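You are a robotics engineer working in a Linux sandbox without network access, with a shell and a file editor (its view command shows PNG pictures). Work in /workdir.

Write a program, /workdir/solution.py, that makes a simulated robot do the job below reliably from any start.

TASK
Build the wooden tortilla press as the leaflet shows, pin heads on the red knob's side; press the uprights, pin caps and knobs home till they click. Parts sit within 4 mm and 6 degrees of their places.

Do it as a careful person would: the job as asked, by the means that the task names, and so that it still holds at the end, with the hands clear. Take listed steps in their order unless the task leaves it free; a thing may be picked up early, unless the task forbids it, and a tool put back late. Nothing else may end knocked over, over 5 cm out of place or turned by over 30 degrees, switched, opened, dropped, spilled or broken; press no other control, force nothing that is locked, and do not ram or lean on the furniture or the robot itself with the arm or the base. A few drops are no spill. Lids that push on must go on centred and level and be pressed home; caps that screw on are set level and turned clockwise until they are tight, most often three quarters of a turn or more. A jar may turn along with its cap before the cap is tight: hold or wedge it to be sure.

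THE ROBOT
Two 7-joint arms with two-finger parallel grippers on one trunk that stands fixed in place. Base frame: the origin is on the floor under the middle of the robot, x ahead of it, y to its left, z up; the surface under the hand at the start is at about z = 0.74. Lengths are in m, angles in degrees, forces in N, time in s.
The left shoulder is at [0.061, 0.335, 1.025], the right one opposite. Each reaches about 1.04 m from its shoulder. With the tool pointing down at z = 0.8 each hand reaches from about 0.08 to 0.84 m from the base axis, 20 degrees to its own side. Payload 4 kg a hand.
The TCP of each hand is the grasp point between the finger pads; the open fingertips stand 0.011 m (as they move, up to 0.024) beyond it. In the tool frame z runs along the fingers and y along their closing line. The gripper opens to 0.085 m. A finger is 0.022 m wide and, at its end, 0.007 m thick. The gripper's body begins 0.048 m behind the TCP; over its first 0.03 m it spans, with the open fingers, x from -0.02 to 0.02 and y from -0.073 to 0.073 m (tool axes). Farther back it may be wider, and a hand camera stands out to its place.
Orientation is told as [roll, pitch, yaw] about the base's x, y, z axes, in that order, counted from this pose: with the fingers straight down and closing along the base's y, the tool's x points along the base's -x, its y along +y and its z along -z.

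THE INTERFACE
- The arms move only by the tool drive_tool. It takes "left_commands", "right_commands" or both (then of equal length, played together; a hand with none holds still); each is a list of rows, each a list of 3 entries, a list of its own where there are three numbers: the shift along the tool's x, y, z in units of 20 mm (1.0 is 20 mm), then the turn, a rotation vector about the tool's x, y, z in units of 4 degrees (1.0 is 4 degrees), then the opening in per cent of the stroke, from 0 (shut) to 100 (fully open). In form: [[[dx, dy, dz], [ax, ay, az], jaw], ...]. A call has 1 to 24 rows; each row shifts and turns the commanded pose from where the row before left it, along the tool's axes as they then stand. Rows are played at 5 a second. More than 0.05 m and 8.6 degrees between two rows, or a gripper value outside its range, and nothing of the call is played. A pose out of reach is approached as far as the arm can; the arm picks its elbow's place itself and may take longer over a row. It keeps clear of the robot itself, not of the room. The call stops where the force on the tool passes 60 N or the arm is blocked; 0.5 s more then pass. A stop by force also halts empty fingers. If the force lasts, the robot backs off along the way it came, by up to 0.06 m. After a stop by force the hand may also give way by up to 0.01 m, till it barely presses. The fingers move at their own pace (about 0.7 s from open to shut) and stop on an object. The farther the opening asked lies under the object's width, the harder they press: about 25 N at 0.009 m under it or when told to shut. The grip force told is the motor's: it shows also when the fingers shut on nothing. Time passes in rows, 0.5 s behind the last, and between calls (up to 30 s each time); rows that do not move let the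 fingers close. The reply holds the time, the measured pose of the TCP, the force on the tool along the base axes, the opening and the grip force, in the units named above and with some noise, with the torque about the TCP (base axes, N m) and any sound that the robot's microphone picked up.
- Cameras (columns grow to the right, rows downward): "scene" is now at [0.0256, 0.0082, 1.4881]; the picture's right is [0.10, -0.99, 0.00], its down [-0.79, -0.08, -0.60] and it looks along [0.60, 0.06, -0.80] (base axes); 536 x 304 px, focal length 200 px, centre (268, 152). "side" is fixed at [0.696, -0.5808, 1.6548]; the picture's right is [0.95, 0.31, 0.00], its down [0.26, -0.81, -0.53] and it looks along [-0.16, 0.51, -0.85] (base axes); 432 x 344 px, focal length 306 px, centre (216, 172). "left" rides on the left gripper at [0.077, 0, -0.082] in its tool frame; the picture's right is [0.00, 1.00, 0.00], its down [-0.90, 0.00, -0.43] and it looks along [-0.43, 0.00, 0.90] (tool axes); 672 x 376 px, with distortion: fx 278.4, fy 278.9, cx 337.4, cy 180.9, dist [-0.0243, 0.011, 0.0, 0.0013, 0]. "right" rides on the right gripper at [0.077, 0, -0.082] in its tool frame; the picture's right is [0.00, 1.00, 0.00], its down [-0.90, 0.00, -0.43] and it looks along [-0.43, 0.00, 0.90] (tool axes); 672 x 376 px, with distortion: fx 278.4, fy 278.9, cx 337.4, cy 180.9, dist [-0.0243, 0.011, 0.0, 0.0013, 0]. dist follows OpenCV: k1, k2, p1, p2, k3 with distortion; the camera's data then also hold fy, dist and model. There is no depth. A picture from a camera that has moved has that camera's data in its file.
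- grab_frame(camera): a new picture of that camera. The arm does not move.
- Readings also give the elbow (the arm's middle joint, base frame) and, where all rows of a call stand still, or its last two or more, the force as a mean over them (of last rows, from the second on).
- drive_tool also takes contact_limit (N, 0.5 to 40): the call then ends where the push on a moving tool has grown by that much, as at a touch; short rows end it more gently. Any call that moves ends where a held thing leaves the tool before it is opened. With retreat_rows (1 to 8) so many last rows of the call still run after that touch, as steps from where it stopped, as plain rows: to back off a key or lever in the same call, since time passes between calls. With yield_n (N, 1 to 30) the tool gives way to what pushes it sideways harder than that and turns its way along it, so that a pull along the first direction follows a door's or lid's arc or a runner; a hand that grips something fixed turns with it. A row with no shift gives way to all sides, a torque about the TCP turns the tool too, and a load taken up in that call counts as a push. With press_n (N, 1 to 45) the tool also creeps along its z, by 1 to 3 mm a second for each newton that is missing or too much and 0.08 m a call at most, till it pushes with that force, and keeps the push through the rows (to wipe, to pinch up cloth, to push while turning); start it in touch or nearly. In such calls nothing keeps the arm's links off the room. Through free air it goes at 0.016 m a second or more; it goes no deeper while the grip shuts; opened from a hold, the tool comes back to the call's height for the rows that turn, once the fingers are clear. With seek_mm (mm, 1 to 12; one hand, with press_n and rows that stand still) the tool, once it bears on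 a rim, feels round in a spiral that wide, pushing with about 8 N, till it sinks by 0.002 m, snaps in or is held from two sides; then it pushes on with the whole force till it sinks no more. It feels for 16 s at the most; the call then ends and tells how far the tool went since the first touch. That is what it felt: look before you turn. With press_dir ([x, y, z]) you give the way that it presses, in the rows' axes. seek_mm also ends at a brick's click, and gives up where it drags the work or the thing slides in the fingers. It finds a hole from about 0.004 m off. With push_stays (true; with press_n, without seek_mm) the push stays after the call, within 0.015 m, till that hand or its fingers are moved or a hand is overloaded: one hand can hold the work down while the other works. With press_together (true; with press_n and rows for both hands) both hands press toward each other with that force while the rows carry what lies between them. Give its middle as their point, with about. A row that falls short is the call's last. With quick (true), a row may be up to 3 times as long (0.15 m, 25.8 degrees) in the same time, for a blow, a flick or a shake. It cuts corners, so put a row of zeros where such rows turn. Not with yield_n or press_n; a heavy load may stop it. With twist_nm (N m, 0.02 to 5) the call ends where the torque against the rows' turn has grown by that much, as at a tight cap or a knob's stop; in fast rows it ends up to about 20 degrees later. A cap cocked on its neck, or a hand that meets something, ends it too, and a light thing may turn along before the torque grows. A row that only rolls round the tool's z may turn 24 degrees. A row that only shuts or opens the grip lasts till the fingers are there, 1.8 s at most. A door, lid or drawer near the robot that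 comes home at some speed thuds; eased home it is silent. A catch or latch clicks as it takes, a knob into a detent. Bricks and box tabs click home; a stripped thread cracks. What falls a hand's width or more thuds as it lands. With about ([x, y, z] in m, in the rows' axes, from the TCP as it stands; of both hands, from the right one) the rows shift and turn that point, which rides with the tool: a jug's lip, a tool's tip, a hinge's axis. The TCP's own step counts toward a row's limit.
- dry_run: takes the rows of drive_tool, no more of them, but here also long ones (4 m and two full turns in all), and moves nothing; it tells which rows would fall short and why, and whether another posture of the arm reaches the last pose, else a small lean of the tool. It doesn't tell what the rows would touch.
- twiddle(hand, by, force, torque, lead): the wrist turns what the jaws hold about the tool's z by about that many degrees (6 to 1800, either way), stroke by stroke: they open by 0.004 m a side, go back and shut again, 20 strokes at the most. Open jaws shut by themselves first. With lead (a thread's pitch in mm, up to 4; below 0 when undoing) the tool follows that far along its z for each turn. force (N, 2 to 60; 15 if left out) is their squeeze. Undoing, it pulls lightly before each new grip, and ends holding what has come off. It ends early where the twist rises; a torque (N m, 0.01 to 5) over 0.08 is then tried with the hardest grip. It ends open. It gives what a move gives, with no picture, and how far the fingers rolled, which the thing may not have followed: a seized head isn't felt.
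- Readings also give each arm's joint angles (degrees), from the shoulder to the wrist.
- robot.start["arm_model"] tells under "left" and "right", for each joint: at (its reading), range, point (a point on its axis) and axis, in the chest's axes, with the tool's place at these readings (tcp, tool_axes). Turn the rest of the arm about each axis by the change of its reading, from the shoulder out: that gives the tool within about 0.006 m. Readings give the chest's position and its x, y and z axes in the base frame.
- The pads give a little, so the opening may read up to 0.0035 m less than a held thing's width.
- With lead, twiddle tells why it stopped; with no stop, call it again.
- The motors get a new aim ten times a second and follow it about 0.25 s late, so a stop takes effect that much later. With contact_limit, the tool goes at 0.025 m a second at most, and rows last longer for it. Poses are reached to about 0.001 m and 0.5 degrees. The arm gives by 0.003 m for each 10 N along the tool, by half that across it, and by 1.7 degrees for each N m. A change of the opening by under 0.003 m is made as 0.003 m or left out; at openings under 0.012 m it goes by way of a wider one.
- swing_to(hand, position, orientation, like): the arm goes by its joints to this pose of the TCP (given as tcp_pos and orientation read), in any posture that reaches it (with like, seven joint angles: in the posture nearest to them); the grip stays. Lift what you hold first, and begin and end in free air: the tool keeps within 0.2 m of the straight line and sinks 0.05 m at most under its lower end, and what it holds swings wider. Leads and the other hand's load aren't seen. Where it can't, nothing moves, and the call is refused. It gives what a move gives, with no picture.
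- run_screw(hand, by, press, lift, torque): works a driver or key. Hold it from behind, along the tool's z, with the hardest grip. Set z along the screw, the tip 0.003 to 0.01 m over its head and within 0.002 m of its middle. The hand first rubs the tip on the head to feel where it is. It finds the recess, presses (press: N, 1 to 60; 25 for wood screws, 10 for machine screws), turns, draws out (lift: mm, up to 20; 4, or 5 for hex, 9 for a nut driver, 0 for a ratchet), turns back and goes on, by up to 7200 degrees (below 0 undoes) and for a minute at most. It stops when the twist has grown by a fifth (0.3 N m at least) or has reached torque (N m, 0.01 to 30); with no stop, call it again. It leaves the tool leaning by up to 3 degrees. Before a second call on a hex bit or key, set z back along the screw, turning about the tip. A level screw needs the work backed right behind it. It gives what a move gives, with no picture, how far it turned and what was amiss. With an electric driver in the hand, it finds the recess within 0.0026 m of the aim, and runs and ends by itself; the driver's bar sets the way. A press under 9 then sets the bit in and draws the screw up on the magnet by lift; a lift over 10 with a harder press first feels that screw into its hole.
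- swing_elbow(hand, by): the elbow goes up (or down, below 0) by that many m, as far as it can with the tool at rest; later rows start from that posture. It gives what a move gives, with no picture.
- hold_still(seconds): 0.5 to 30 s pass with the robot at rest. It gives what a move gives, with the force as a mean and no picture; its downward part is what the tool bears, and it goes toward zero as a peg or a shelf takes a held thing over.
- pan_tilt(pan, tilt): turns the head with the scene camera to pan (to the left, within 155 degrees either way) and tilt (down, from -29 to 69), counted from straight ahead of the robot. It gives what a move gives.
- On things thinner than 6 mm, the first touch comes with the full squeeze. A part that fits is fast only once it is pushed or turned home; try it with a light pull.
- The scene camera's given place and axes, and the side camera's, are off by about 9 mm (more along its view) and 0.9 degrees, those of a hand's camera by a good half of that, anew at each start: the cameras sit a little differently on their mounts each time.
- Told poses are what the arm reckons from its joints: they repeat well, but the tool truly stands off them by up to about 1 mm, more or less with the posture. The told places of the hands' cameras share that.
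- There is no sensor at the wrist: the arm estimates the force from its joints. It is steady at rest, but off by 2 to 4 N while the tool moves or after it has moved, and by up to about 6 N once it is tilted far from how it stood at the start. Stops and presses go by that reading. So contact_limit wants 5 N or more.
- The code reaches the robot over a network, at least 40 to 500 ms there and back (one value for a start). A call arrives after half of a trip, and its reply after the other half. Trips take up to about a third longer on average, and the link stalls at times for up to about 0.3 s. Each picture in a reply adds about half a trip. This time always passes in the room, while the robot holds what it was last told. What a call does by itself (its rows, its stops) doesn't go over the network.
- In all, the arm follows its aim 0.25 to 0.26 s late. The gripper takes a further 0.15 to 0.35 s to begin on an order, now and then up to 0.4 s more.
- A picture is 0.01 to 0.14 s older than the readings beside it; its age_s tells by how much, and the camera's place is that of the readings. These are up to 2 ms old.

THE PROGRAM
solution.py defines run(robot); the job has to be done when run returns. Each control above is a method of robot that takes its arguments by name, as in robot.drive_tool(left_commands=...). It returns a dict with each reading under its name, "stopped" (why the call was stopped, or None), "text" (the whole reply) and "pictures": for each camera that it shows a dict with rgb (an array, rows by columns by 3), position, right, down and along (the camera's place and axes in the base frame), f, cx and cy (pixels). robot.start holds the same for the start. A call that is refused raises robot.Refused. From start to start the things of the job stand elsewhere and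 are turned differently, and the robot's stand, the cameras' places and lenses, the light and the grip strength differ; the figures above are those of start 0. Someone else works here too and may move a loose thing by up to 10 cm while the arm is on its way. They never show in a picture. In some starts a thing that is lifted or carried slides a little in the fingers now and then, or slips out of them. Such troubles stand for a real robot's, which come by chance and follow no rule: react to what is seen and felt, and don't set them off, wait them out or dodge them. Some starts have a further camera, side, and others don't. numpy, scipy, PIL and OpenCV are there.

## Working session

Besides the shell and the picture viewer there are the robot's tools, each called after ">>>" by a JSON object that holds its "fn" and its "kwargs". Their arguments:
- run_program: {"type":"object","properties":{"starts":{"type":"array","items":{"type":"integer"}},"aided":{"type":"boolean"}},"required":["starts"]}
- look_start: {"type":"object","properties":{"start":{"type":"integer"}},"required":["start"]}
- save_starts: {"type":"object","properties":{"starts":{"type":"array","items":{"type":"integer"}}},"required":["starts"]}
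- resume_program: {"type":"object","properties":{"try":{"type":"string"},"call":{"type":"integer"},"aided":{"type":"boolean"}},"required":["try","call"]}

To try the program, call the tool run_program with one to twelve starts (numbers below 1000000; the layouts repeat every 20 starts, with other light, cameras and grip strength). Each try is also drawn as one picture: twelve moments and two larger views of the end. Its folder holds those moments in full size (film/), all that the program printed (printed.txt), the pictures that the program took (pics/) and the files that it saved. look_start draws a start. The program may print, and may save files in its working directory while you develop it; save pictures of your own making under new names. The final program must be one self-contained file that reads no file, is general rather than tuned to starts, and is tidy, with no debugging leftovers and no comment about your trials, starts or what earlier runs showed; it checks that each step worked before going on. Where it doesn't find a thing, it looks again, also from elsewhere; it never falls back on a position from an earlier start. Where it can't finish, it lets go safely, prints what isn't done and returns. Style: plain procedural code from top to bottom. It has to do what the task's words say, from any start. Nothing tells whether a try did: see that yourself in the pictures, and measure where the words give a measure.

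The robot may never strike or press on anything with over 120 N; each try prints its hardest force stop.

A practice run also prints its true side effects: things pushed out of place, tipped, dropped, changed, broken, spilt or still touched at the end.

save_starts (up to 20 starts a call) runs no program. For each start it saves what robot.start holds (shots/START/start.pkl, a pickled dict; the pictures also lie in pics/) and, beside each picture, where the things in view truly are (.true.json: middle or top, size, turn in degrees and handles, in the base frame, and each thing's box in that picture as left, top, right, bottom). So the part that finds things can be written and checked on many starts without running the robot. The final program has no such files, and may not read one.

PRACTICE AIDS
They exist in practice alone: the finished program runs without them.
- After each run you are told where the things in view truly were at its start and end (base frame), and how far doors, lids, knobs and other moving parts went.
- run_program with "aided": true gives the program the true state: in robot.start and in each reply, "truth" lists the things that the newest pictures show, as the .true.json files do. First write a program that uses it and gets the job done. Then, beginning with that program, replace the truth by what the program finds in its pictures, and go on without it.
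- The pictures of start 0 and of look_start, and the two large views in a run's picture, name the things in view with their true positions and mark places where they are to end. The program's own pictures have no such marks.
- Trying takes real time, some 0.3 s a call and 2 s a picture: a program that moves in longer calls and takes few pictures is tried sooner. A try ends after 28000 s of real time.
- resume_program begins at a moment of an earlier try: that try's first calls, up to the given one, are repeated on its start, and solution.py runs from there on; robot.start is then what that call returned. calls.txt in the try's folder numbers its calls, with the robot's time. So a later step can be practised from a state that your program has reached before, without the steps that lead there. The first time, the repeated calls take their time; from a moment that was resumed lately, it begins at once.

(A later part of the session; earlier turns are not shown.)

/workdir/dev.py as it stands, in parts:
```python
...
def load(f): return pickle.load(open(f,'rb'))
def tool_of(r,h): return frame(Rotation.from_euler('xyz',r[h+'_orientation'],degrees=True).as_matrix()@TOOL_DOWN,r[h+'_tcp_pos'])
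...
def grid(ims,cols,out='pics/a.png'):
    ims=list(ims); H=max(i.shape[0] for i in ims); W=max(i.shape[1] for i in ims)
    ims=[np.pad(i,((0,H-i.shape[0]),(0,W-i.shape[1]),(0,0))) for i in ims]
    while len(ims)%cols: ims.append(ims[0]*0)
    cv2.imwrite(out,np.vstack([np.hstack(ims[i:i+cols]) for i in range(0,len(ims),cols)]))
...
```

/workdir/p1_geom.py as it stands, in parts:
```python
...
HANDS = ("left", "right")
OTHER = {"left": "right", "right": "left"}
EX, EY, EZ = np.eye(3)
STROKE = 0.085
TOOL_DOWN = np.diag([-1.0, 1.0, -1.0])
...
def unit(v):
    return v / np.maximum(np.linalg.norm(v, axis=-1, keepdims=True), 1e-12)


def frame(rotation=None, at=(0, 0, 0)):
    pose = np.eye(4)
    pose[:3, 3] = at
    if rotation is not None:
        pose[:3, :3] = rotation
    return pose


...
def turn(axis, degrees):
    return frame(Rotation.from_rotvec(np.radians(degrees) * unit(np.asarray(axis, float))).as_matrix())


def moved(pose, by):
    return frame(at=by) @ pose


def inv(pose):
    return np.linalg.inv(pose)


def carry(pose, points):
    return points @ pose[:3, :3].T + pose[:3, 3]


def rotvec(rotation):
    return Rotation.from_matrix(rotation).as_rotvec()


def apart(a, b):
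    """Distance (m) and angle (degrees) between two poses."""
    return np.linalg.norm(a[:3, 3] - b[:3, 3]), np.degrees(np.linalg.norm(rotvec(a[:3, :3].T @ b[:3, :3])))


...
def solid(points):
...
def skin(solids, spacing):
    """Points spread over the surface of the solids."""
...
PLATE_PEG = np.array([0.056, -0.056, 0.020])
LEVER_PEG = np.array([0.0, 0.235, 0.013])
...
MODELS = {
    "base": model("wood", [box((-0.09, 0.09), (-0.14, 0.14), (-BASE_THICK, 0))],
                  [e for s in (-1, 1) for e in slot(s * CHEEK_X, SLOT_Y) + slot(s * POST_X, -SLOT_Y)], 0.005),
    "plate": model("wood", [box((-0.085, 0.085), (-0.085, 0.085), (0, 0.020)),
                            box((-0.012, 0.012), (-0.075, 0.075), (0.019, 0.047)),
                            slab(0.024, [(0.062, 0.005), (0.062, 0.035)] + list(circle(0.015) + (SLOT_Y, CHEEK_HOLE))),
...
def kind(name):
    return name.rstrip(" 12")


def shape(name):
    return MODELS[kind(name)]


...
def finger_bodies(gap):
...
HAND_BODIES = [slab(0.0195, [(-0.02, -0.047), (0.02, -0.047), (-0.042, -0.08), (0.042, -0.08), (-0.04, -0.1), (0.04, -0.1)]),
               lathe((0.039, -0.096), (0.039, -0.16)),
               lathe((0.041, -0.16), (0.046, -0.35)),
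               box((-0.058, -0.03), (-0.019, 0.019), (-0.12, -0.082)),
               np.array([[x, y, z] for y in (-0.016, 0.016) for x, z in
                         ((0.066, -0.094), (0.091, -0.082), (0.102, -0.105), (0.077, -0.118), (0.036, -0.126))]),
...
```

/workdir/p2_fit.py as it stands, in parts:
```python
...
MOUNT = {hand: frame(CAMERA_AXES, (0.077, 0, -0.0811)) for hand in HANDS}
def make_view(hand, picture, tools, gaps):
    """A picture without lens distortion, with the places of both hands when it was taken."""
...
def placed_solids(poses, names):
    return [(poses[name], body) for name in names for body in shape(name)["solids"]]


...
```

View /workdir/pics/a.png

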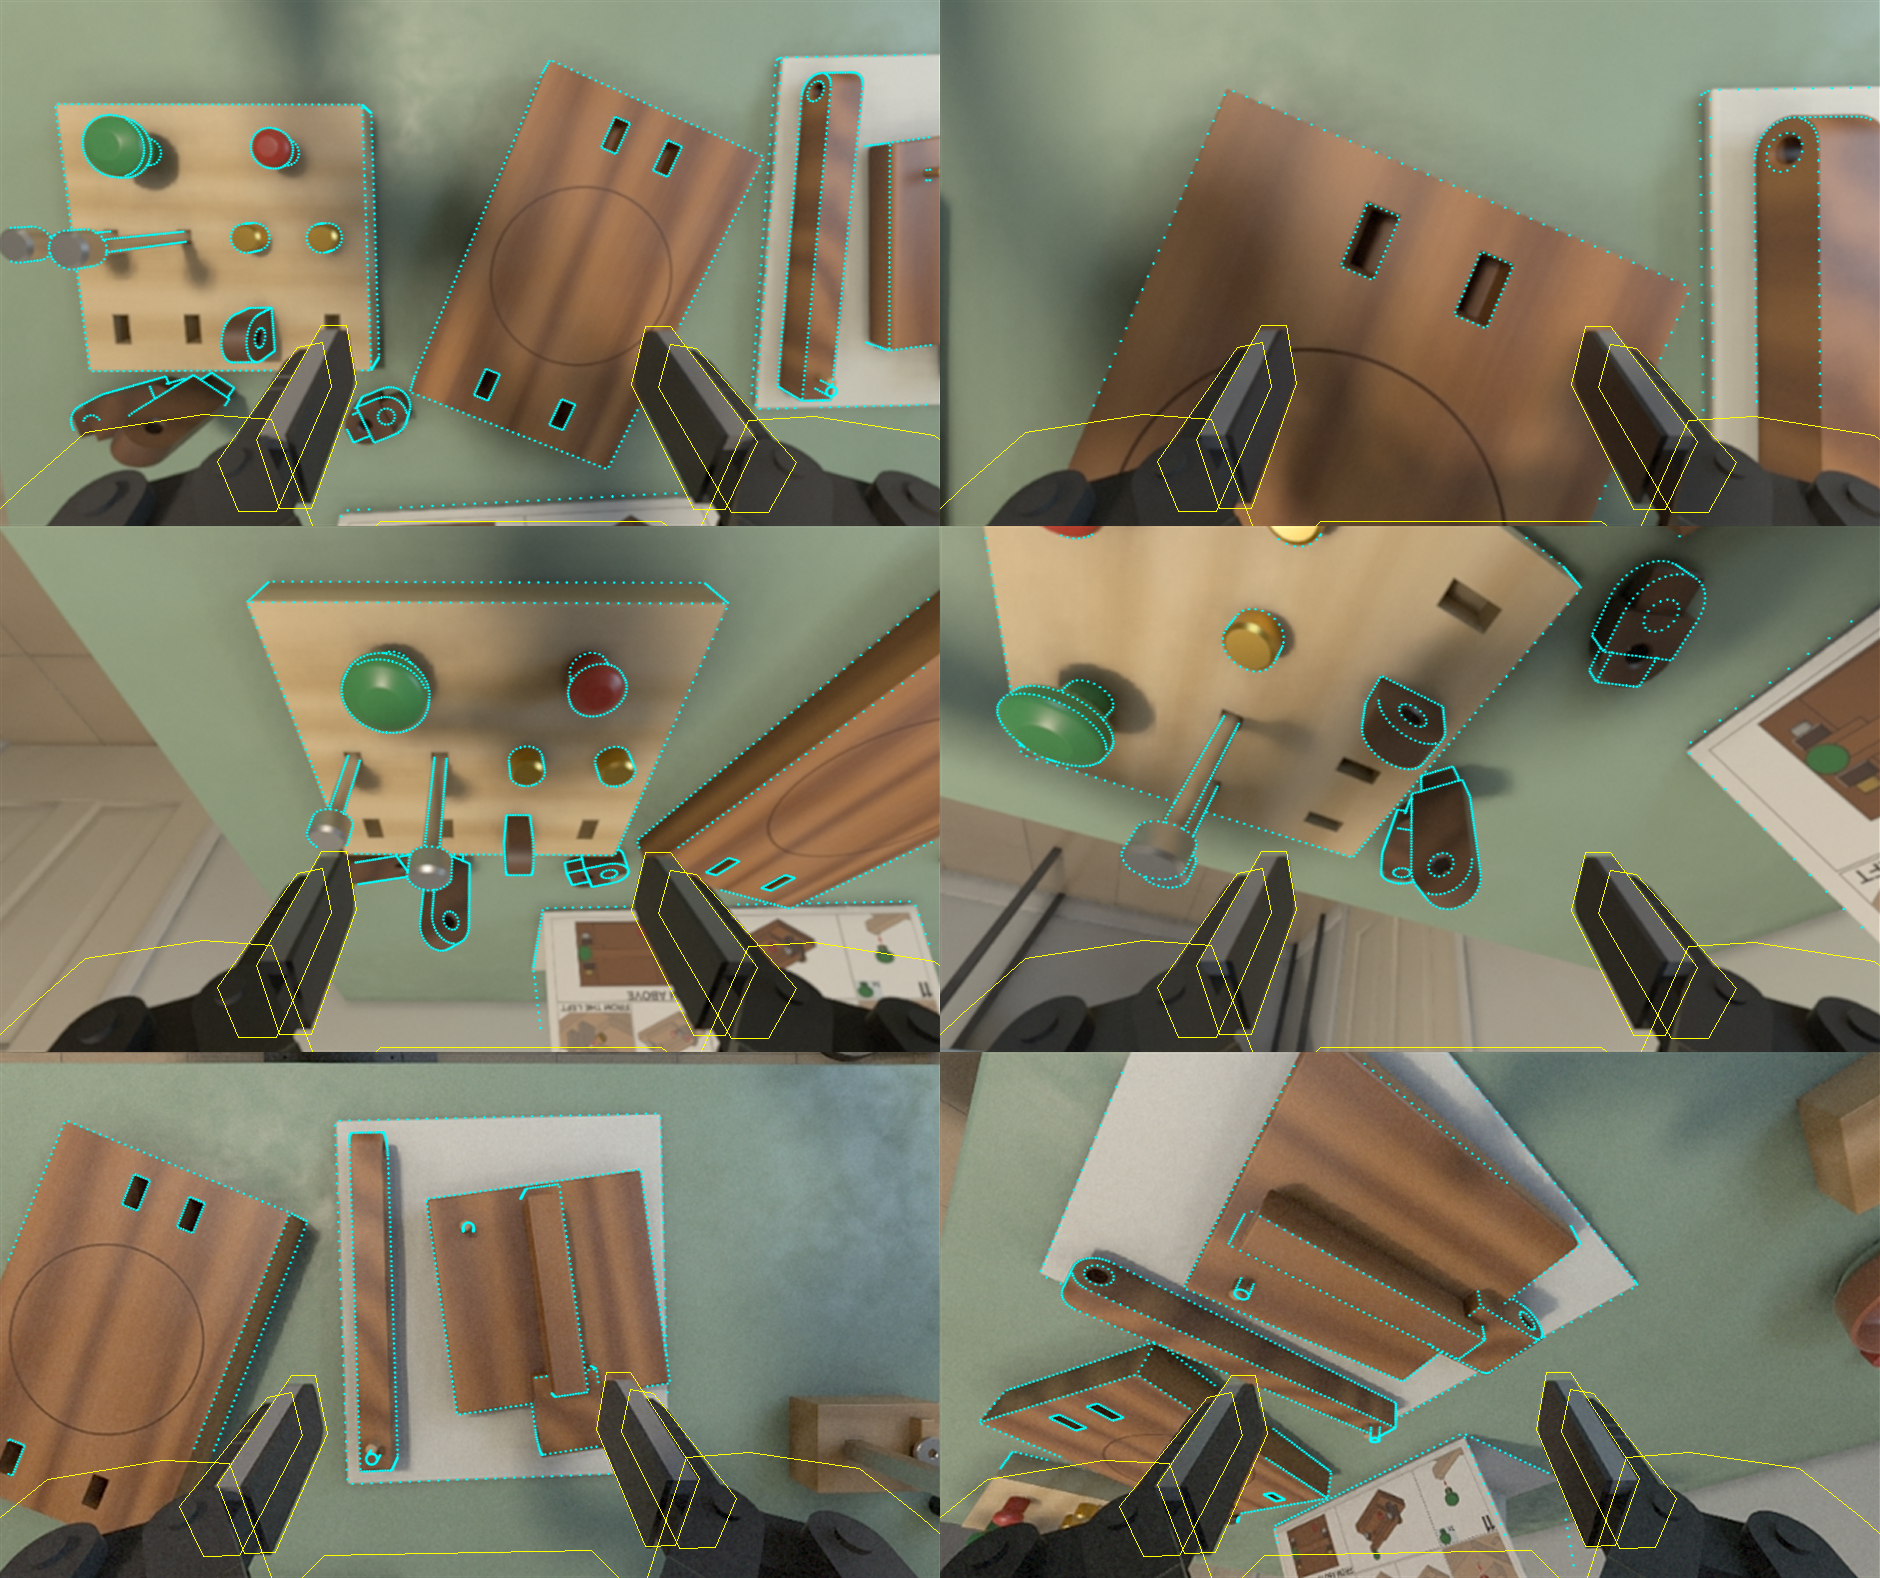

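```bash
cd /workdir; cat > t2.py <<'E'
exec(open('dev.py').read())
ARM={}
def load_arms(start):
    chest=frame(np.array(start['chest axes']).T,start['chest position'])
    for h in HANDS:
        m=start['arm_model'][h]
        ARM[h]=dict(at=np.radians(m['at']),limit=np.radians(m['range']),point=carry(chest,np.array(m['point'])),axis=unit(np.array(m['axis'])@chest[:3,:3].T),tool=chest@frame(np.array(m['tool_axes']).T,m['tcp']))
def forward(h,q):
    a=ARM[h]; N=len(q); R=np.tile(np.eye(3),(N,1,1)); t=np.zeros((N,3)); ax=[];pt=[]
    for j in range(7):
        ax.append(R@a['axis'][j]); p=R@a['point'][j]+t; pt.append(p)
        R=R@Rotation.from_rotvec((q[:,j]-a['at'][j])[:,None]*a['axis'][j]).as_matrix(); t=p-R@a['point'][j]
    return R@a['tool'][:3,:3],R@a['tool'][:3,3]+t,np.stack(ax,1),np.stack(pt,1)
def follow(h,q,path,gain=0,home=None):
    for T in path:
        for it in range(3):
            R,p,ax,pt=forward(h,q[None])
            e=np.r_[T[:3,3]-p[0],rotvec(T[:3,:3]@R[0].T)]
            J=np.vstack([np.cross(ax[0],p[0]-pt[0]).T,ax[0].T])
            Ji=J.T@np.linalg.inv(J@J.T+1e-4*np.eye(6))
            q=q+Ji@e
            if gain: q=q+gain*(np.eye(7)-Ji@J)@(home-q)
    return q
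def line(A,B,n=20):
    rv=rotvec(A[:3,:3].T@B[:3,:3])
    return [frame(A[:3,:3]@Rotation.from_rotvec(rv*s).as_matrix(),A[:3,3]+(B[:3,3]-A[:3,3])*s) for s in np.linspace(0,1,n)]
st=load('shots/3/start.pkl'); load_arms(st)
print(np.degrees(ARM['left']['at']),np.degrees(ARM['right']['at']))
D=[load(f)['r'] for f in sorted(glob.glob('runs/003_start3/*.pkl'))]
prev=st
for d in D:
    q=follow('right',np.radians(prev['right_joint angles']),line(tool_of(prev,'right'),tool_of(d,'right')))
    R,p,_,_=forward('right',np.radians([d['right_joint angles']]))
    print(np.round(np.degrees(q),1),d['right_joint angles'],p[0]-d['right_tcp_pos']); prev=d
D=[load(f)['r'] for f in sorted(glob.glob('runs/005_start4/*.pkl'))]
for a,b in ((10,11),(13,14)):
    q=follow('left',np.radians(D[a]['left_joint angles']),line(tool_of(D[a],'left'),tool_of(D[b],'left')))
    print(D[a]['left_joint angles'],np.round(np.degrees(q),1),D[b]['left_joint angles'])
for s in range(20):
    st=load(f'shots/{s}/start.pkl'); print(st['left_joint angles'],st['right_joint angles'],st['left_orientation'],st['right_orientation'])
E
python3 t2.py
```

```text
[ 20.82  26.15 -20.67  80.21   9.27  75.23 138.01] [-32.86  35.26 -57.14  83.47  29.83  77.37 154.08]
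[  8.6  34.  -44.   80.6  56.3  57.6 112.3] [9.0, 33.7, -43.2, 80.7, 55.7, 57.1, 112.6] [-0.0002  0.0003  0.    ]
[ 32.4  64.  -39.2  12.4  58.3  79.3 140.8] [32.6, 64.0, -38.1, 12.0, 57.2, 79.4, 141.1] [-0.0004  0.0009  0.0003]
[ 12.8  50.5 -41.3  46.7  55.1  65.5 133.4] [12.5, 50.9, -42.5, 46.6, 56.2, 65.9, 133.2] [ 0.0001  0.0004 -0.0009]
[ -4.1  44.9 -46.1  60.5  53.2  58.1 137.9] [-4.4, 45.1, -46.8, 60.5, 53.9, 58.3, 137.7] [ 0.0002 -0.0002 -0.    ]
[ 25.4  57.  -38.8  44.9  60.9  65.8 120.8] [25.4, 57.0, -39.0, 44.8, 61.0, 65.9, 120.8] [ 0.0005 -0.      0.0007]
[  9.9  48.1 -40.7  66.2  60.8  55.3 118.9] [10.3, 47.8, -39.6, 66.2, 59.8, 54.7, 119.2] [ 0.0002 -0.0003 -0.0001]
[ -5.8  42.6 -42.4  77.8  58.1  46.1 125.5] [-6.0, 42.8, -43.0, 77.8, 58.7, 46.4, 125.3] [ 0.      0.0008 -0.0004]
[ 25.   55.3 -35.2  62.2  65.2  56.1 106.1] [25.1, 55.4, -35.2, 62.1, 65.2, 56.2, 106.1] [ 0.0001  0.0002 -0.0007]
[ 11.8  47.2 -35.   80.5  67.6  45.5 104. ] [11.6, 47.4, -35.5, 80.3, 67.9, 45.9, 104.0] [ 0.0001  0.0003 -0.0003]
[ -3.3  41.7 -36.   92.3  69.3  35.5 108.1] [-2.9, 41.5, -35.3, 92.3, 68.8, 35.1, 108.4] [-0.0001  0.0005 -0.0002]
[59.6, 23.5, 50.4, 93.6, -18.9, 71.9, -95.5] [ 46.1  20.2  29.7  92.7 -10.2  70.1 -14.5] [46.3, 20.2, 29.8, 92.8, -10.2, 70.1, -14.5]
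[46.2, 19.6, 29.8, 93.6, -10.4, 69.2, -14.1] [33.4 18.9 11.8 92.4 -3.8 69.1 69.3] [33.5, 18.9, 12.0, 92.4, -3.9, 69.1, 69.3]
[10.8, 20.0, -27.3, 75.8, 9.0, 86.3, 142.7] [-32.9, 33.8, -74.3, 84.1, 32.5, 86.3, 139.2] [0.0, 0.0, 0.1] [0.0, 0.0, 0.0]
[-8.9, 20.7, -25.9, 92.7, 9.6, 68.9, 161.0] [-18.2, 32.0, -55.8, 83.3, 26.6, 78.6, 141.2] [0.1, 0.0, 0.0] [0.0, -0.1, 0.0]
[19.5, 35.0, -20.3, 52.0, 11.5, 94.7, 144.6] [24.5, 38.8, 67.3, 77.5, -35.4, 86.2, -139.9] [0.0, 0.0, 0.1] [0.0, 0.0, 0.1]
[20.8, 26.2, -20.7, 80.2, 9.3, 75.2, 138.0] [-32.9, 35.3, -57.1, 83.5, 29.8, 77.4, 154.1] [0.0, -0.1, 0.1] [0.0, 0.0, 0.0]
[4.4, 34.5, -34.4, 75.1, 19.2, 76.2, 141.3] [-38.1, 32.4, -75.4, 87.9, 31.4, 83.9, 141.6] [0.1, 0.1, 0.1] [0.0, -0.1, 0.0]
[5.9, 21.0, -32.1, 84.7, 11.3, 77.5, 141.2] [-29.3, 33.4, -67.5, 87.5, 31.1, 79.9, 139.6] [0.0, 0.0, 0.0] [0.0, 0.0, 0.0]
[-27.0, 19.3, -65.7, 86.8, 17.7, 85.3, 141.1] [-45.2, 5.7, -0.3, 97.5, 0.0, 76.7, -135.1] [0.1, 0.0, 0.0] [0.0, 0.0, 0.0]
[-1.3, 31.3, -38.1, 75.5, 19.0, 79.5, 143.8] [29.0, 25.8, 51.6, 88.0, -20.5, 76.2, -155.2] [0.0, 0.0, 0.0] [0.0, 0.0, 0.1]
[8.4, 15.5, -23.0, 80.4, 6.0, 85.3, 148.8] [-16.4, 15.3, -49.6, 85.0, 11.6, 85.0, 146.8] [0.0, 0.0, 0.1] [0.1, -0.1, 0.0]
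[-22.3, 33.6, -66.5, 77.5, 30.6, 87.9, 138.6] [-1.0, 20.1, -40.0, 82.8, 12.9, 81.7, 141.0] [0.0, 0.0, 0.1] [0.1, -0.1, 0.1]
[-7.6, 29.6, -39.3, 84.3, 19.1, 72.9, 146.3] [-30.7, 33.2, -68.6, 87.5, 31.1, 80.6, 139.9] [0.0, 0.0, 0.0] [0.0, 0.0, -0.2]
[-34.1, 42.3, -75.6, 79.6, 40.7, 88.2, 141.7] [0.3, 31.6, -37.2, 74.0, 18.7, 80.3, 143.6] [-0.1, -0.1, 0.0] [0.0, -0.1, 0.0]
[-8.9, 21.1, -31.0, 82.2, 10.9, 79.7, 157.7] [-18.2, 32.9, -56.7, 83.9, 27.8, 78.0, 140.0] [0.0, 0.0, 0.0] [0.0, -0.1, 0.0]
[6.8, 30.7, -27.8, 71.5, 14.0, 81.1, 146.5] [32.6, 28.3, 68.0, 82.1, -26.1, 86.7, -145.8] [0.0, 0.0, 0.1] [0.0, -0.1, 0.0]
[31.4, 40.6, -6.5, 40.0, 4.0, 99.5, 144.1] [34.0, 24.2, 70.2, 91.5, -23.0, 80.5, -141.6] [-0.3, 0.0, 0.2] [-0.1, 0.0, 0.0]
[6.6, 20.3, -30.1, 85.7, 10.3, 76.7, 142.5] [-40.0, 35.2, -81.7, 87.3, 35.0, 87.3, 138.4] [0.0, 0.0, 0.0] [-0.1, -0.2, 0.1]
[8.9, 23.2, -32.7, 80.4, 12.5, 80.0, 138.3] [-51.3, 36.9, -91.4, 92.0, 37.0, 89.2, 139.0] [0.0, 0.0, 0.1] [0.0, -0.1, 0.1]
[-39.0, 25.1, -67.3, 86.5, 23.2, 83.7, 151.2] [18.1, 21.4, -19.0, 78.5, 6.9, 81.2, 143.0] [0.0, -0.1, 0.0] [0.0, 0.0, 0.0]
[5.9, 18.3, -29.7, 81.5, 9.0, 82.6, 144.5] [-17.2, 32.4, -55.4, 83.0, 26.7, 78.5, 140.8] [0.0, 0.0, 0.1] [0.0, 0.0, 0.0]
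[-2.2, 20.9, -42.7, 81.9, 14.1, 82.7, 139.6] [-32.1, 33.4, -72.5, 84.8, 31.8, 84.8, 139.6] [0.0, 0.0, 0.0] [0.1, 0.0, 0.1]
```

```bash
cd /workdir; df -h . | tail -1; cat > p4_arm.py <<'E'


# ---------------------------------------------------------------- what is known

NOW = {}        # the robot and its latest readings
ARM = {}        # each arm's joints
PARTS = {}      # the pose of every part that is not in a hand
HELD = {}       # hand: (part, its pose in the tool frame)
TABLE = {"z": 0.74}


def act(control, **arguments):
    NOW.update(getattr(NOW["robot"], control)(**arguments))
    return NOW


def tool(hand):
    rotation = Rotation.from_euler("xyz", NOW[hand + "_orientation"], degrees=True).as_matrix()
    return frame(rotation @ TOOL_DOWN, NOW[hand + "_tcp_pos"])


def gap(hand):
    return NOW[hand + "_finger_gap"]


def joints(hand):
    return np.radians(NOW[hand + "_joint angles"])


def world():
    return {**PARTS, **{name: tool(hand) @ grip for hand, (name, grip) in HELD.items()}}


def snap(hand):
    picture = act("grab_frame", camera=hand)["pictures"][hand]
    return make_view(hand, picture, {h: tool(h) for h in HANDS}, {h: gap(h) for h in HANDS})


# ---------------------------------------------------------------- the arms' joints

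UPPER_ARM, FOREARM, WRIST = 0.4208, 0.3143, 0.3095
SWIVELS = np.radians(np.arange(-40, 81, 10))


def load_arms(start):
    chest = frame(np.array(start["chest axes"]).T, start["chest position"])
    for hand in HANDS:
        told = start["arm_model"][hand]
        point, axis = carry(chest, np.array(told["point"])), unit(np.array(told["axis"]) @ chest[:3, :3].T)
        ARM[hand] = {"at": np.radians(told["at"]), "range": np.radians(told["range"]), "point": point, "axis": axis,
                     "tool": chest @ frame(np.array(told["tool_axes"]).T, told["tcp"]),
                     "shoulder": np.append(point[0, :2], point[1, 2]), "sense": np.sign(axis[0, 2]),
                     "side": 1 if hand == "left" else -1}


def forward(hand, angles):
    """For rows of joint angles: the tool's rotation and place, each joint's axis and place."""
    arm, axes, points = ARM[hand], [], []
    rotation, offset = np.tile(np.eye(3), (len(angles), 1, 1)), 0
    for j in range(7):
        axes.append(rotation @ arm["axis"][j])
        points.append(rotation @ arm["point"][j] + offset)
        rotation = rotation @ Rotation.from_rotvec(np.outer(angles[:, j] - arm["at"][j], arm["axis"][j])).as_matrix()
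        offset = points[-1] - rotation @ arm["point"][j]
    return rotation @ arm["tool"][:3, :3], rotation @ arm["tool"][:3, 3] + offset, np.stack(axes, 1), np.stack(points, 1)


def follow(hand, angles, paths):
    """The joint angles along each path, with the least joint motion, as the robot moves them."""
    track = []
    for goal in paths.transpose(1, 0, 2, 3):
        for _ in range(3):
            rotation, place, axes, points = forward(hand, angles)
            error = np.hstack([goal[:, :3, 3] - place, rotvec(goal[:, :3, :3] @ rotation.transpose(0, 2, 1))])
            jacobian = np.concatenate([np.cross(axes, place[:, None] - points), axes], axis=2)
            step = jacobian @ np.linalg.solve(jacobian.transpose(0, 2, 1) @ jacobian + 2e-5 * np.eye(6), error[..., None])
            angles = angles + np.clip(step[..., 0], -0.4, 0.4)
        track.append(np.where(np.abs(error).max(1, keepdims=True) < 0.003, angles, 9.0))
    return np.stack(track, 1)


def strain(hand, angles):
    """A cost for joints near their ends; infinite where they pass them."""
    low, high = ARM[hand]["range"].T
    margin = np.degrees(np.minimum(angles - low, high - angles)) - (0, 15, 0, 8, 0, 0, 0)
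    cost = (np.maximum(0, 1 - margin / (20, 20, 20, 20, 20, 12, 20)) ** 2).sum(-1)
    return np.where(margin.min(-1) > 2, cost, np.inf)


def postures(hand, poses):
    """Joint angles that reach each pose, for every swivel of the elbow and both ways of the wrist, and their costs."""
    def angle(a, b, about):
        return np.arctan2((np.cross(a, b) * about).sum(-1), (a * b).sum(-1))

    arm = ARM[hand]
    along, across = poses[:, None, :3, 2], poses[:, None, :3, 1]
    line = poses[:, None, :3, 3] - WRIST * along - arm["shoulder"]
    span = np.linalg.norm(line, axis=-1, keepdims=True)
    ahead = (span ** 2 + UPPER_ARM ** 2 - FOREARM ** 2) / (2 * span)
    outward = unit(np.cross(EZ, line))
    bulge = np.cos(SWIVELS)[:, None] * np.cross(unit(line), outward) + np.sin(SWIVELS)[:, None] * outward * arm["side"]
    upper = unit(ahead * unit(line) + np.sqrt(np.maximum(UPPER_ARM ** 2 - ahead ** 2, 1e-8)) * bulge)
    fore = unit(line - UPPER_ARM * upper)
    shoulder, elbow, wrist = unit(np.cross(EZ, upper)), unit(np.cross(upper, fore)), unit(np.cross(fore, along))
    angles = np.stack([angle(EY, shoulder, EZ) * arm["sense"], angle(EZ, upper, shoulder),
                       -angle(shoulder, elbow, upper) * -arm["sense"] * -1, angle(upper, fore, elbow),
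                       -angle(elbow, wrist, fore) * arm["sense"], angle(fore, along, wrist),
                       -angle(wrist, -across, along) * arm["sense"]], axis=-1)
    flipped = angles * (1, 1, 1, 1, 1, -1, 1) - np.pi * np.sign(angles) * (0, 0, 0, 0, 1, 0, 1)
    angles = np.concatenate([angles, flipped], axis=1)
    awkward = 0.25 * (np.tile(SWIVELS, 2) - 0.3) ** 2 + 0.3 * (angles[..., 5] < 0) + np.exp(-(angles[..., 5] / 0.3) ** 2)
    return angles, np.where(span[..., 0] < UPPER_ARM + FOREARM, strain(hand, angles) + awkward, np.inf)
E
cat > t2.py <<'E'
exec(open('dev.py').read()); exec(open('p4_arm.py').read())
for s in (0,2,6,9,14):
    st=load(f'shots/{s}/start.pkl'); load_arms(st); NOW.update(st)
    for h in HANDS:
        a,c=postures(h,tool(h)[None]); a=np.degrees(a[0]); q=np.array(st[h+'_joint angles'])
        i=np.argmin(np.abs(np.abs(a)-np.abs(q))[:,:6].sum(1)); print(h,q,np.round(a[i],1),np.degrees(SWIVELS[i%13]),c[0,i])
E
python3 t2.py
```

```text
/dev/vda        252G  1.5G   80G   2% /
left [ 10.8  20.  -27.3  75.8   9.   86.3 142.7] [ 12.8  18.9 -24.1  76.5   7.6  86.2 143.7] 10.0 0.0039354967266151
right [-32.9  33.8 -74.3  84.1  32.5  86.3 139.2] [-34.6  31.6 -74.8  85.5  30.4  86.  139.9] 40.0 0.039627212808571816
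left [ 19.5  35.  -20.3  52.   11.5  94.7 144.6] [ 21.8  34.  -14.9  52.6   8.3  94.3 146.3] 10.0 0.003935496714836905
right [  24.5   38.8   67.3   77.5  -35.4   86.2 -139.9] [  21.7   38.6   62.1   76.   -33.6   84.7 -142.1] -40.0 0.24906672306359573
left [-27.   19.3 -65.7  86.8  17.7  85.3 141.1] [-26.9  15.9 -62.7  88.1  14.2  84.6 143.7] 20.0 0.0006018644481754561
right [ -45.2    5.7   -0.3   97.5    0.    76.7 -135.1] [ -44.8    5.8   -0.    97.5    0.    76.8 -135.2] 0.0 0.02250000217809946
left [-22.3  33.6 -66.5  77.5  30.6  87.9 138.6] [-24.7  33.  -69.9  79.   30.8  88.7 137.4] 40.0 0.039627212797791855
right [ -1.   20.1 -40.   82.8  12.9  81.7 141. ] [ -6.5  20.6 -48.4  83.8  15.4  82.4 138.1] 20.0 0.0006018645261753633
left [ 31.4  40.6  -6.5  40.    4.   99.5 144.1] [ 29.3  40.6 -13.   40.3   8.3  99.6 142. ] 10.0 0.003935496714755369
right [  34.    24.2   70.2   91.5  -23.    80.5 -141.6] [  31.    25.3   66.4   89.9  -23.3   80.2 -142.6] -29.999999999999996 0.16957873613626145
```

```bash
cd /workdir; python3 - <<'E'
s=open('p4_arm.py').read()
s=s.replace('''-angle(shoulder, elbow, upper) * -arm["sense"] * -1,''','''-angle(shoulder, elbow, upper) * arm["sense"],''')
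s+='''

# ---------------------------------------------------------------- free space

CELL, MAP_CORNER, MAP_CELLS = 0.0015, np.array([0.0, -0.9]), (800, 1200)
MARGINS = (0.0015, 0.0045, 0.009, 0.018)
CLOUDS = {}


def heights(poses):
    """The height of the table and of the given parts, over a grid."""
    top = np.full(MAP_CELLS, TABLE["z"], np.float32)
    for pose, body in placed_solids(poses, poses):
        cells = (carry(pose, body["corners"])[:, :2] - MAP_CORNER) / CELL
        (i0, j0), (i1, j1) = np.clip([cells.min(0), cells.max(0) + 2], 0, MAP_CELLS).astype(int)
        x, y = np.arange(i0, i1)[:, None] * CELL + MAP_CORNER[0], np.arange(j0, j1) * CELL + MAP_CORNER[1]
        low, high = np.full((i1 - i0, j1 - j0), -9.0), np.full((i1 - i0, j1 - j0), 9.0)
        for plane in body["planes"] @ inv(pose):
            level = -(plane[0] * x + plane[1] * y + plane[3]) / (plane[2] if abs(plane[2]) > 1e-6 else 1e-6)
            low, high = (np.maximum(low, level), high) if plane[2] < -1e-6 else (low, np.minimum(high, level))
        top[i0:i1, j0:j1] = np.maximum(top[i0:i1, j0:j1], np.where(high >= low, high, 0))
    return top


def ground(without=(), extra=None):
    """Height maps of what stands about, widened by each of the margins."""
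    top = heights({**{name: pose for name, pose in PARTS.items() if name not in without}, **(extra or {})})
    if "board" in PARTS:
        i, j = ((PARTS["board"][:2, 3] + (-0.08, 0.22) - MAP_CORNER) / CELL).astype(int)
        top[i:, j:] = np.maximum(top[i:, j:], TABLE["z"] + 0.22)    # other people's things, beside the parts board
    maps = []
    for before, margin in zip((0,) + MARGINS, MARGINS):
        width = 2 * round((margin - before) / CELL) + 1
        top = cv2.dilate(top, cv2.getStructuringElement(cv2.MORPH_ELLIPSE, (width, width)))
        maps.append(top)
    return maps


def hand_cloud(opening):
    """Points on the fingers, and on the rest of the hand, in the tool frame."""
    key = round(opening, 3)
    if key not in CLOUDS:
        fingers = [solid(points) for points in finger_bodies(key)]
        CLOUDS[key] = skin(fingers[:4], 0.003), np.vstack([skin(fingers[4:], 0.008), HAND_SKIN])
    return CLOUDS[key]


def part_cloud(name):
    if kind(name) not in CLOUDS:
        CLOUDS[kind(name)] = skin(shape(name)["solids"], 0.008 if kind(name) == "plate" else 0.004)
    return CLOUDS[kind(name)]


HAND_SKIN = skin([solid(points) for points in HAND_BODIES], 0.012)


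def headroom(top, poses, cloud):
    """For each pose, how far the cloud's lowest point is over the height map."""
    result = np.zeros(len(poses))
    for k in range(0, len(poses), 200):
        some = poses[k:k + 200].astype(np.float32)
        x, y, z = (some[:, :3, :3] @ cloud.T.astype(np.float32) + some[:, :3, 3:]).transpose(1, 0, 2)
        i = np.clip((x - MAP_CORNER[0]) / CELL + 0.5, 0, MAP_CELLS[0] - 1).astype(np.int32)
        j = np.clip((y - MAP_CORNER[1]) / CELL + 0.5, 0, MAP_CELLS[1] - 1).astype(np.int32)
        result[k:k + 200] = (z - top[i, j]).min(1)
    return result


def crowding(maps, poses, opening):
    """A cost for a hand that comes near to things; infinite where it would touch them."""
    fingers, body = hand_cloud(opening)
    cost, alive = np.full(len(poses), np.inf), np.arange(len(poses))
    for level, price in enumerate((1.2, 0.4, 0.0)):
        alive = alive[headroom(maps[level + 1], poses[alive], body) > 0.003 + 0.003 * level]
        alive = alive[headroom(maps[level], poses[alive], fingers) > 0.0007]
        cost[alive] = price
    return cost


def limb(tool_poses, elbows):
    """Balls that cover a hand and its forearm: their middles for each pose, and their radii."""
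    balls = np.array([[0, 0, 0, 0.03], [0, 0.035, -0.06, 0.042], [0, -0.035, -0.06, 0.042], [0.08, 0, -0.1, 0.027],
                      [0.05, 0, -0.156, 0.055]] + [[0, 0, -z, 0.052] for z in np.linspace(0.11, WRIST, 5)])
    hand = balls[:, :3] @ tool_poses[:, :3, :3].transpose(0, 2, 1) + tool_poses[:, None, :3, 3]
    forearm = hand[:, -1:] + np.linspace(0.2, 1, 5)[:, None] * (elbows[:, None] - hand[:, -1:])
    return np.hstack([hand, forearm]), np.append(balls[:, 3], np.full(5, 0.055))


def arms_apart(one, other):
    (a, a_radius), (b, b_radius) = one, other
    return (np.linalg.norm(a[:, :, None] - b[:, None], axis=-1) - a_radius[:, None] - b_radius).min((1, 2))


def resting_limb(hand):
    return limb(tool(hand)[None], np.array([NOW[hand + "_elbow"]]))


# ---------------------------------------------------------------- moving

def line(a, b, step=0.04, degrees=8.0):
    """Poses from a (left out) to b."""
    distance, angle = apart(a, b)
    shares = np.linspace(0, 1, int(max(distance / step, angle / degrees)) + 2)[1:]
    about = rotvec(a[:3, :3].T @ b[:3, :3])
    return [frame(a[:3, :3] @ Rotation.from_rotvec(about * s).as_matrix(), a[:3, 3] + (b[:3, 3] - a[:3, 3]) * s) for s in shares]


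def chain(poses, step=0.04):
    return [poses[0]] + [pose for a, b in zip(poses, poses[1:]) for pose in line(a, b, step)]


def rows_along(start, path, jaw):
    return [[list(a[:3, :3].T @ (b[:3, 3] - a[:3, 3]) / 0.02), list(np.degrees(rotvec(a[:3, :3].T @ b[:3, :3])) / 4), jaw]
            for a, b in zip([start] + list(path), path)]


def jaw(hand):
    return NOW.get(hand + " jaw", 100.0)


def drive(hand, path, rest=0, **options):
    """Plays the path, and so many still rows behind it; tells whether it ran to its end."""
    rows = rows_along(tool(hand), list(path), jaw(hand)) + [[[0, 0, 0], [0, 0, 0], jaw(hand)]] * rest
    for k in range(0, len(rows), 24):
        if act("drive_tool", **{hand + "_commands": rows[k:k + 24]}, **options)["stopped"]:
            return False
    return True


def slide(hand, goal, step=0.03, **options):
    return drive(hand, line(tool(hand), goal, step), **options)


def settle(hand, goal):
    """Takes up the last millimetre that friction and load leave."""
    for _ in range(3):
        distance, angle = apart(tool(hand), goal)
        if distance < 0.0004 and angle < 0.3:
            break
        slide(hand, goal, rest=2)


def set_jaws(hand, opening):
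    NOW[hand + " jaw"] = float(np.clip(opening / STROKE * 100, 0, 100))
    drive(hand, [], rest=3)


def within_reach(hand, pose, span):
    """The pose, drawn in towards the shoulder as far as the arm's length asks."""
    out = pose[:3, 3] - WRIST * pose[:3, 2] - ARM[hand]["shoulder"]
    flat = np.linalg.norm(out[:2])
    return moved(pose, out * (1, 1, 0) * min(0, np.sqrt(max(span ** 2 - out[2] ** 2, 0.1)) / flat - 1))


def flight(hand, a, b, long_way, maps, cloud):
    """A path from a to b that rises clear of everything, rolling the tool the short or the long way round."""
    lean = np.cross(a[:3, 2], b[:3, 2])
    lean = unit(lean) * np.arctan2(np.linalg.norm(lean), a[:3, 2] @ b[:3, 2])
    roll = rotvec(a[:3, :3].T @ Rotation.from_rotvec(-lean).as_matrix() @ b[:3, :3])[2]
    roll -= long_way * np.copysign(2 * np.pi, roll)
    count = int(max(apart(a, b)[0] / 0.035, np.degrees(np.hypot(roll, np.linalg.norm(lean))) / 7.5)) + 2
    level = [frame(Rotation.from_rotvec(lean * s).as_matrix() @ a[:3, :3] @ turn(EZ, np.degrees(roll) * s)[:3, :3],
                   a[:3, 3] + (b[:3, 3] - a[:3, 3]) * s) for s in np.linspace(0, 1, count)]
    span = max([0.705] + [np.linalg.norm(p[:3, 3] - WRIST * p[:3, 2] - ARM[hand]["shoulder"]) for p in (a, b)])
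    for lift in np.arange(0, 0.33, 0.02):
        floor = min(a[2, 3], b[2, 3]) + lift
        raised = [within_reach(hand, moved(p, EZ * max(0, floor - p[2, 3])), span) for p in level]
        if headroom(maps[-1], np.array(raised), cloud).min() > 0.022:
            path = [a] + raised[:1] * 2 * bool(lift) + raised[1:] + raised[-1:] * bool(lift) + [b]
            return chain(path, 0.045)[1:]
    return None


def path_cost(hand, angles, path, work):
    """What it costs the arm to play the path, and the work behind it, from these joint angles."""
    poses = np.array(list(path) + list(work))
    track = follow(hand, angles[None], poses[None])[0]
    costs = strain(hand, track)
    if not np.isfinite(costs).all():
        return np.inf
    elbows = forward(hand, track)[3][:, 3]
    room = arms_apart(limb(poses, elbows), resting_limb(OTHER[hand]))
    if room.min() < min(0.012, room[0] - 0.002) or elbows[:, 2].min() < TABLE["z"] + 0.24:
        return np.inf
    singular = np.exp(-(track[len(path):, 5] / 0.25) ** 2).max()
    return costs[len(path):].max() + 0.3 * costs.max() + singular + 0.006 * len(path)


def passes_dry_run(hand, path):
    kept = [path[k] for k in np.unique(np.linspace(0, len(path) - 1, 24).round().astype(int))]
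    try:
        reply = NOW["robot"].dry_run(**{hand + "_commands": rows_along(tool(hand), kept, jaw(hand))})
    except NOW["robot"].Refused:
        return False
    return hand + " hand would fall short" not in reply


def station(hand, pose):
    """The pose's orientation, high up before the arm's own shoulder, where it can swing freely."""
    return frame(pose[:3, :3], np.array([0.42, 0.30 * ARM[hand]["side"], TABLE["z"] + 0.35]) + 0.17 * pose[:3, 2] * (1, 1, 0))


def swing(hand, work, maps, cloud, to_beat):
    """Changes the arm's posture at its station for one that suits the work, if that costs less than to_beat."""
    there = station(hand, work[0])
    away = flight(hand, tool(hand), station(hand, tool(hand)), False, maps, cloud)
    back = flight(hand, work[0], there, False, maps, cloud)
    if away is None or back is None:
        return False
    angles, costs = postures(hand, work[-1][None])
    seeds = angles[0][[k for k in np.argsort(costs[0])[:8] if np.isfinite(costs[0, k])]]
    if len(seeds) == 0:
        return False
    starts = follow(hand, seeds, np.array([work[::-1] + back] * len(seeds)))[:, -1]
    prices = [path_cost(hand, start, back[::-1], work) for start in starts]
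    if not min(prices) + 0.7 < to_beat:
        return False
    drive(hand, away)
    try:
        act("swing_to", hand=hand, position=list(there[:3, 3]), like=list(np.degrees(starts[np.argmin(prices)])),
            orientation=list(Rotation.from_matrix(there[:3, :3] @ TOOL_DOWN).as_euler("xyz", degrees=True)))
    except NOW["robot"].Refused:
        pass
    return True


def go(hand, poses, maps=None):
    """Takes the tool over everything to the first pose, in a posture that also reaches the others."""
    maps = maps or ground()
    cloud = np.vstack(hand_cloud(gap(hand)) + ((carry(HELD[hand][1], part_cloud(HELD[hand][0])),) if hand in HELD else ()))
    work = chain(list(poses), 0.02)
    for may_swing in (True, False):
        paths = [flight(hand, tool(hand), work[0], long_way, maps, cloud) for long_way in (False, True)]
        options = sorted(((path_cost(hand, joints(hand), path, work), path) for path in paths if path), key=lambda o: o[0])
        best = options[0][0] if options else np.inf
        if may_swing and best > 0.9 and swing(hand, work, maps, cloud, best):
            continue
        for cost, path in options:
            if np.isfinite(cost) and passes_dry_run(hand, path + work):
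                drive(hand, path, rest=1)
                distance, angle = apart(tool(hand), work[0])
                return distance < 0.008 and angle < 3
        if not (may_swing and np.isfinite(best) and swing(hand, work, maps, cloud, np.inf)):
            break
    return False


def park(hand):
    place = np.array([0.30, 0.47 * ARM[hand]["side"], TABLE["z"] + 0.30])
    if np.linalg.norm(tool(hand)[:3, 3] - place) > 0.03:
        poses = np.array([frame(at=place) @ turn(EZ, yaw) @ frame(TOOL_DOWN) for yaw in range(0, 360, 30)])
        go_to_best(hand, poses, np.zeros(len(poses)))


def go_to_best(hand, poses, costs):
    """Goes to one of the poses: a cheap one that suits the arm and isn't far from how it stands."""
    maps = ground()
    angles, prices = postures(hand, poses)
    costs = costs + (prices + 0.12 * np.abs(angles - joints(hand)).sum(-1)).min(1)
    order = np.array([k for k in np.argsort(costs)[:300] if np.isfinite(costs[k])], int)
    order = order[headroom(maps[-1], poses[order], np.vstack(hand_cloud(gap(hand)))) > 0.015]
    order = order[arms_apart(limb(poses[order], poses[order, :3, 3] - WRIST * poses[order, :3, 2]), resting_limb(OTHER[hand])) > 0.03]
    return any(go(hand, [poses[k]], maps) for k in order[:4])


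def view_poses(hand, target, distance, direction=-EZ):
    """Tool poses from which the camera sees the target, clear of the fingers, and how far each is off the direction."""
    rays = unit(np.array([direction + tilt * (np.cos(a) * EX + np.sin(a) * EY) for tilt in (0.2, 0.45, 0.8)
                          for a in np.radians(np.arange(0, 360, 45))] + [direction]))
    poses, costs = [], []
    for row in (-0.3, -0.1, 0.1):
        sight = MOUNT[hand][:3, :3] @ unit(np.array([0, row, 1]))
        for ray in rays:
            aligned = frame(Rotation.align_vectors([ray], [sight])[0].as_matrix())
            for roll in range(0, 360, 30):
                poses.append(frame(at=target - distance * ray) @ turn(ray, roll) @ aligned @ frame(at=-MOUNT[hand][:3, 3]))
                costs.append(6 * (1 - ray @ unit(direction)) + abs(row + 0.1))
    return np.array(poses), np.array(costs)


def look(hand, target, distance, direction=-EZ):
    """A picture of the target from about that distance and direction, or None if the arm can't get there."""
    if not go_to_best(hand, *view_poses(hand, target, distance, direction)):
        return None
    drive(hand, [], rest=1)
    return snap(hand)
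'''
open('p4_arm.py','w').write(s)
E
cat > dbg.py <<'E'


import pickle as _pk, time as _time
_snap0, _act0 = snap, act
_LOG = {"n": 0, "calls": 0, "tag": ""}
def dbg(*a):
    print("[%d %.0fs]" % (_LOG["calls"], NOW.get("clock", 0)), *[np.round(x, 4) if isinstance(x, (np.ndarray, float)) else x for x in a], flush=True)
def act(control, **arguments):
    _LOG["calls"] += 1
    try:
        r = _act0(control, **arguments)
    except Exception as e:
        dbg("REFUSED", control, str(e)[:200]); raise
    extra = [l for l in r["text"].split("\n") if not l.startswith(("left_", "right_", "clock", "chest", "head pan", "left joints", "right joints", "truth"))]
    if control != "grab_frame" and (extra or control == "swing_to"): dbg("  ", control, {k: v for k, v in arguments.items() if "commands" not in k and k not in ("like", "position", "orientation", "press_dir")}, extra)
    return r
_dry0 = passes_dry_run
def passes_dry_run(hand, path):
    _LOG["calls"] += 1
    ok = _dry0(hand, path)
    if not ok: dbg("dry run failed", hand, path[-1][:3, 3])
    return ok
def snap(hand):
    v = _snap0(hand)
    pic = dict(NOW["pictures"][hand]); pic["rgb"] = cv2.imencode(".png", np.asarray(pic["rgb"]))[1]
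    _pk.dump(dict(pic=pic, hand=hand, r={k: x for k, x in NOW.items() if k not in ("pictures", "robot", "text", "arm_model")}, parts=dict(PARTS), held=dict(HELD), mount=dict(MOUNT), table=dict(TABLE), call=_LOG["calls"]),
             open("v%03d_%s%s.pkl" % (_LOG["n"], hand, _LOG["tag"]), "wb"))
    v["id"] = _LOG["n"]; _LOG["n"] += 1
    return v
_NAMES={'tortilla press base':'base','press plate':'plate','press lever':'lever','hinge cheek':'cheek','lever post':'post','long pin':'long pin','short pin':'short pin','pin cap':'cap','small red knob':'red knob','large green knob':'green knob','socket block':'block','parts board':'board','leaflet':'leaflet'}
def truth_poses(things):
    P={}
    for t in things:
        if t['name'] not in _NAMES: continue
        k=_NAMES[t['name']]; n=k
        if k in('cheek','post','cap'): n=k+(' 2' if k+' 1' in P else ' 1')
        R=turn(EZ,t['yaw'])
        if k in('cheek','post') and t['tilt']>45: R=R@turn(EY,90)
        P[n]=frame(at=t['centre'])@R@frame(at=-MODELS[k]['middle'])
    return P
E
cat > main.py <<'E'

def run(robot):
    NOW.update(robot.start,robot=robot); load_arms(robot.start)
    PARTS.update(truth_poses(robot.start['truth']))
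    mid=lambda n: carry(PARTS[n],shape(n)['middle'])
    def L(h,t,d,dr=(0,0,-1),tag=''):
        _LOG['tag']='_'+tag; t0=_time.time()
        v=look(h,np.array(t),d,unit(np.array(dr,float))); dbg(tag,v is not None,NOW[h+'_joint angles'],NOW[h+'_orientation'],_time.time()-t0)
    for h in ('left','right'):
        park(OTHER[h]); s=ARM[h]['side']
        for dr in ((0,0,-1),(0.7,0,-1),(0,-0.8*s,-1),(-0.3,0.2*s,-1),(0.4,0.6*s,-1)): L(h,mid('base'),0.25,dr,'base')
        if h=='left':
            Pp=PARTS['plate']; Pl=PARTS['lever']
            L(h,mid('plate'),0.22,(0,0,-1),'plate')
            L(h,carry(Pp,np.array([0,0.1,0.02])),0.15,(0,-1,-0.6),'lug')
            L(h,carry(Pp,np.array([0,0.1,0.02])),0.15,(0,1,-0.6),'lug')
            L(h,carry(Pp,PLATE_PEG),0.14,(1,0,-0.6),'ppeg')
            L(h,carry(Pp,PLATE_PEG),0.14,(0,1,-0.7),'ppeg')
            L(h,carry(Pl,LEVER_PEG),0.14,(0,-1,-0.6),'lpeg')
            L(h,carry(Pl,np.zeros(3)),0.14,(0,-1,-0.6),'lhole')
        else:
            for n in ('cheek 1','cheek 2','post 1','post 2'):
                L(h,mid(n),0.14,(0,0,-1),n[0]+n[-1]); L(h,mid(n),0.14,(0.3,1,-0.7),n[0]+n[-1])
            for n in ('red knob','green knob','cap 1'): L(h,mid(n),0.14,(1,0,-0.4),n[:3])
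            L(h,mid('short pin'),0.17,(0.3,1,-0.3),'pin'); L(h,mid('long pin'),0.17,(1,0,-0.4),'pin')
    h='right'; park(h); g=tool(h)
    for d in ((0.02,0,0),(0,0.001,0),(0,0,0.001),(0,-0.002,0),(-0.03,0.01,0.01)):
        g=moved(g,d); slide(h,g,rest=2); e=[apart(tool(h),g)]
        for i in range(3): slide(h,g,rest=2); e.append(apart(tool(h),g))
        dbg(np.array(e)*(1000,1))
E
cat p1_geom.py p2_fit.py p4_arm.py dbg.py main.py > solution.py
```

```text
(no output)
```

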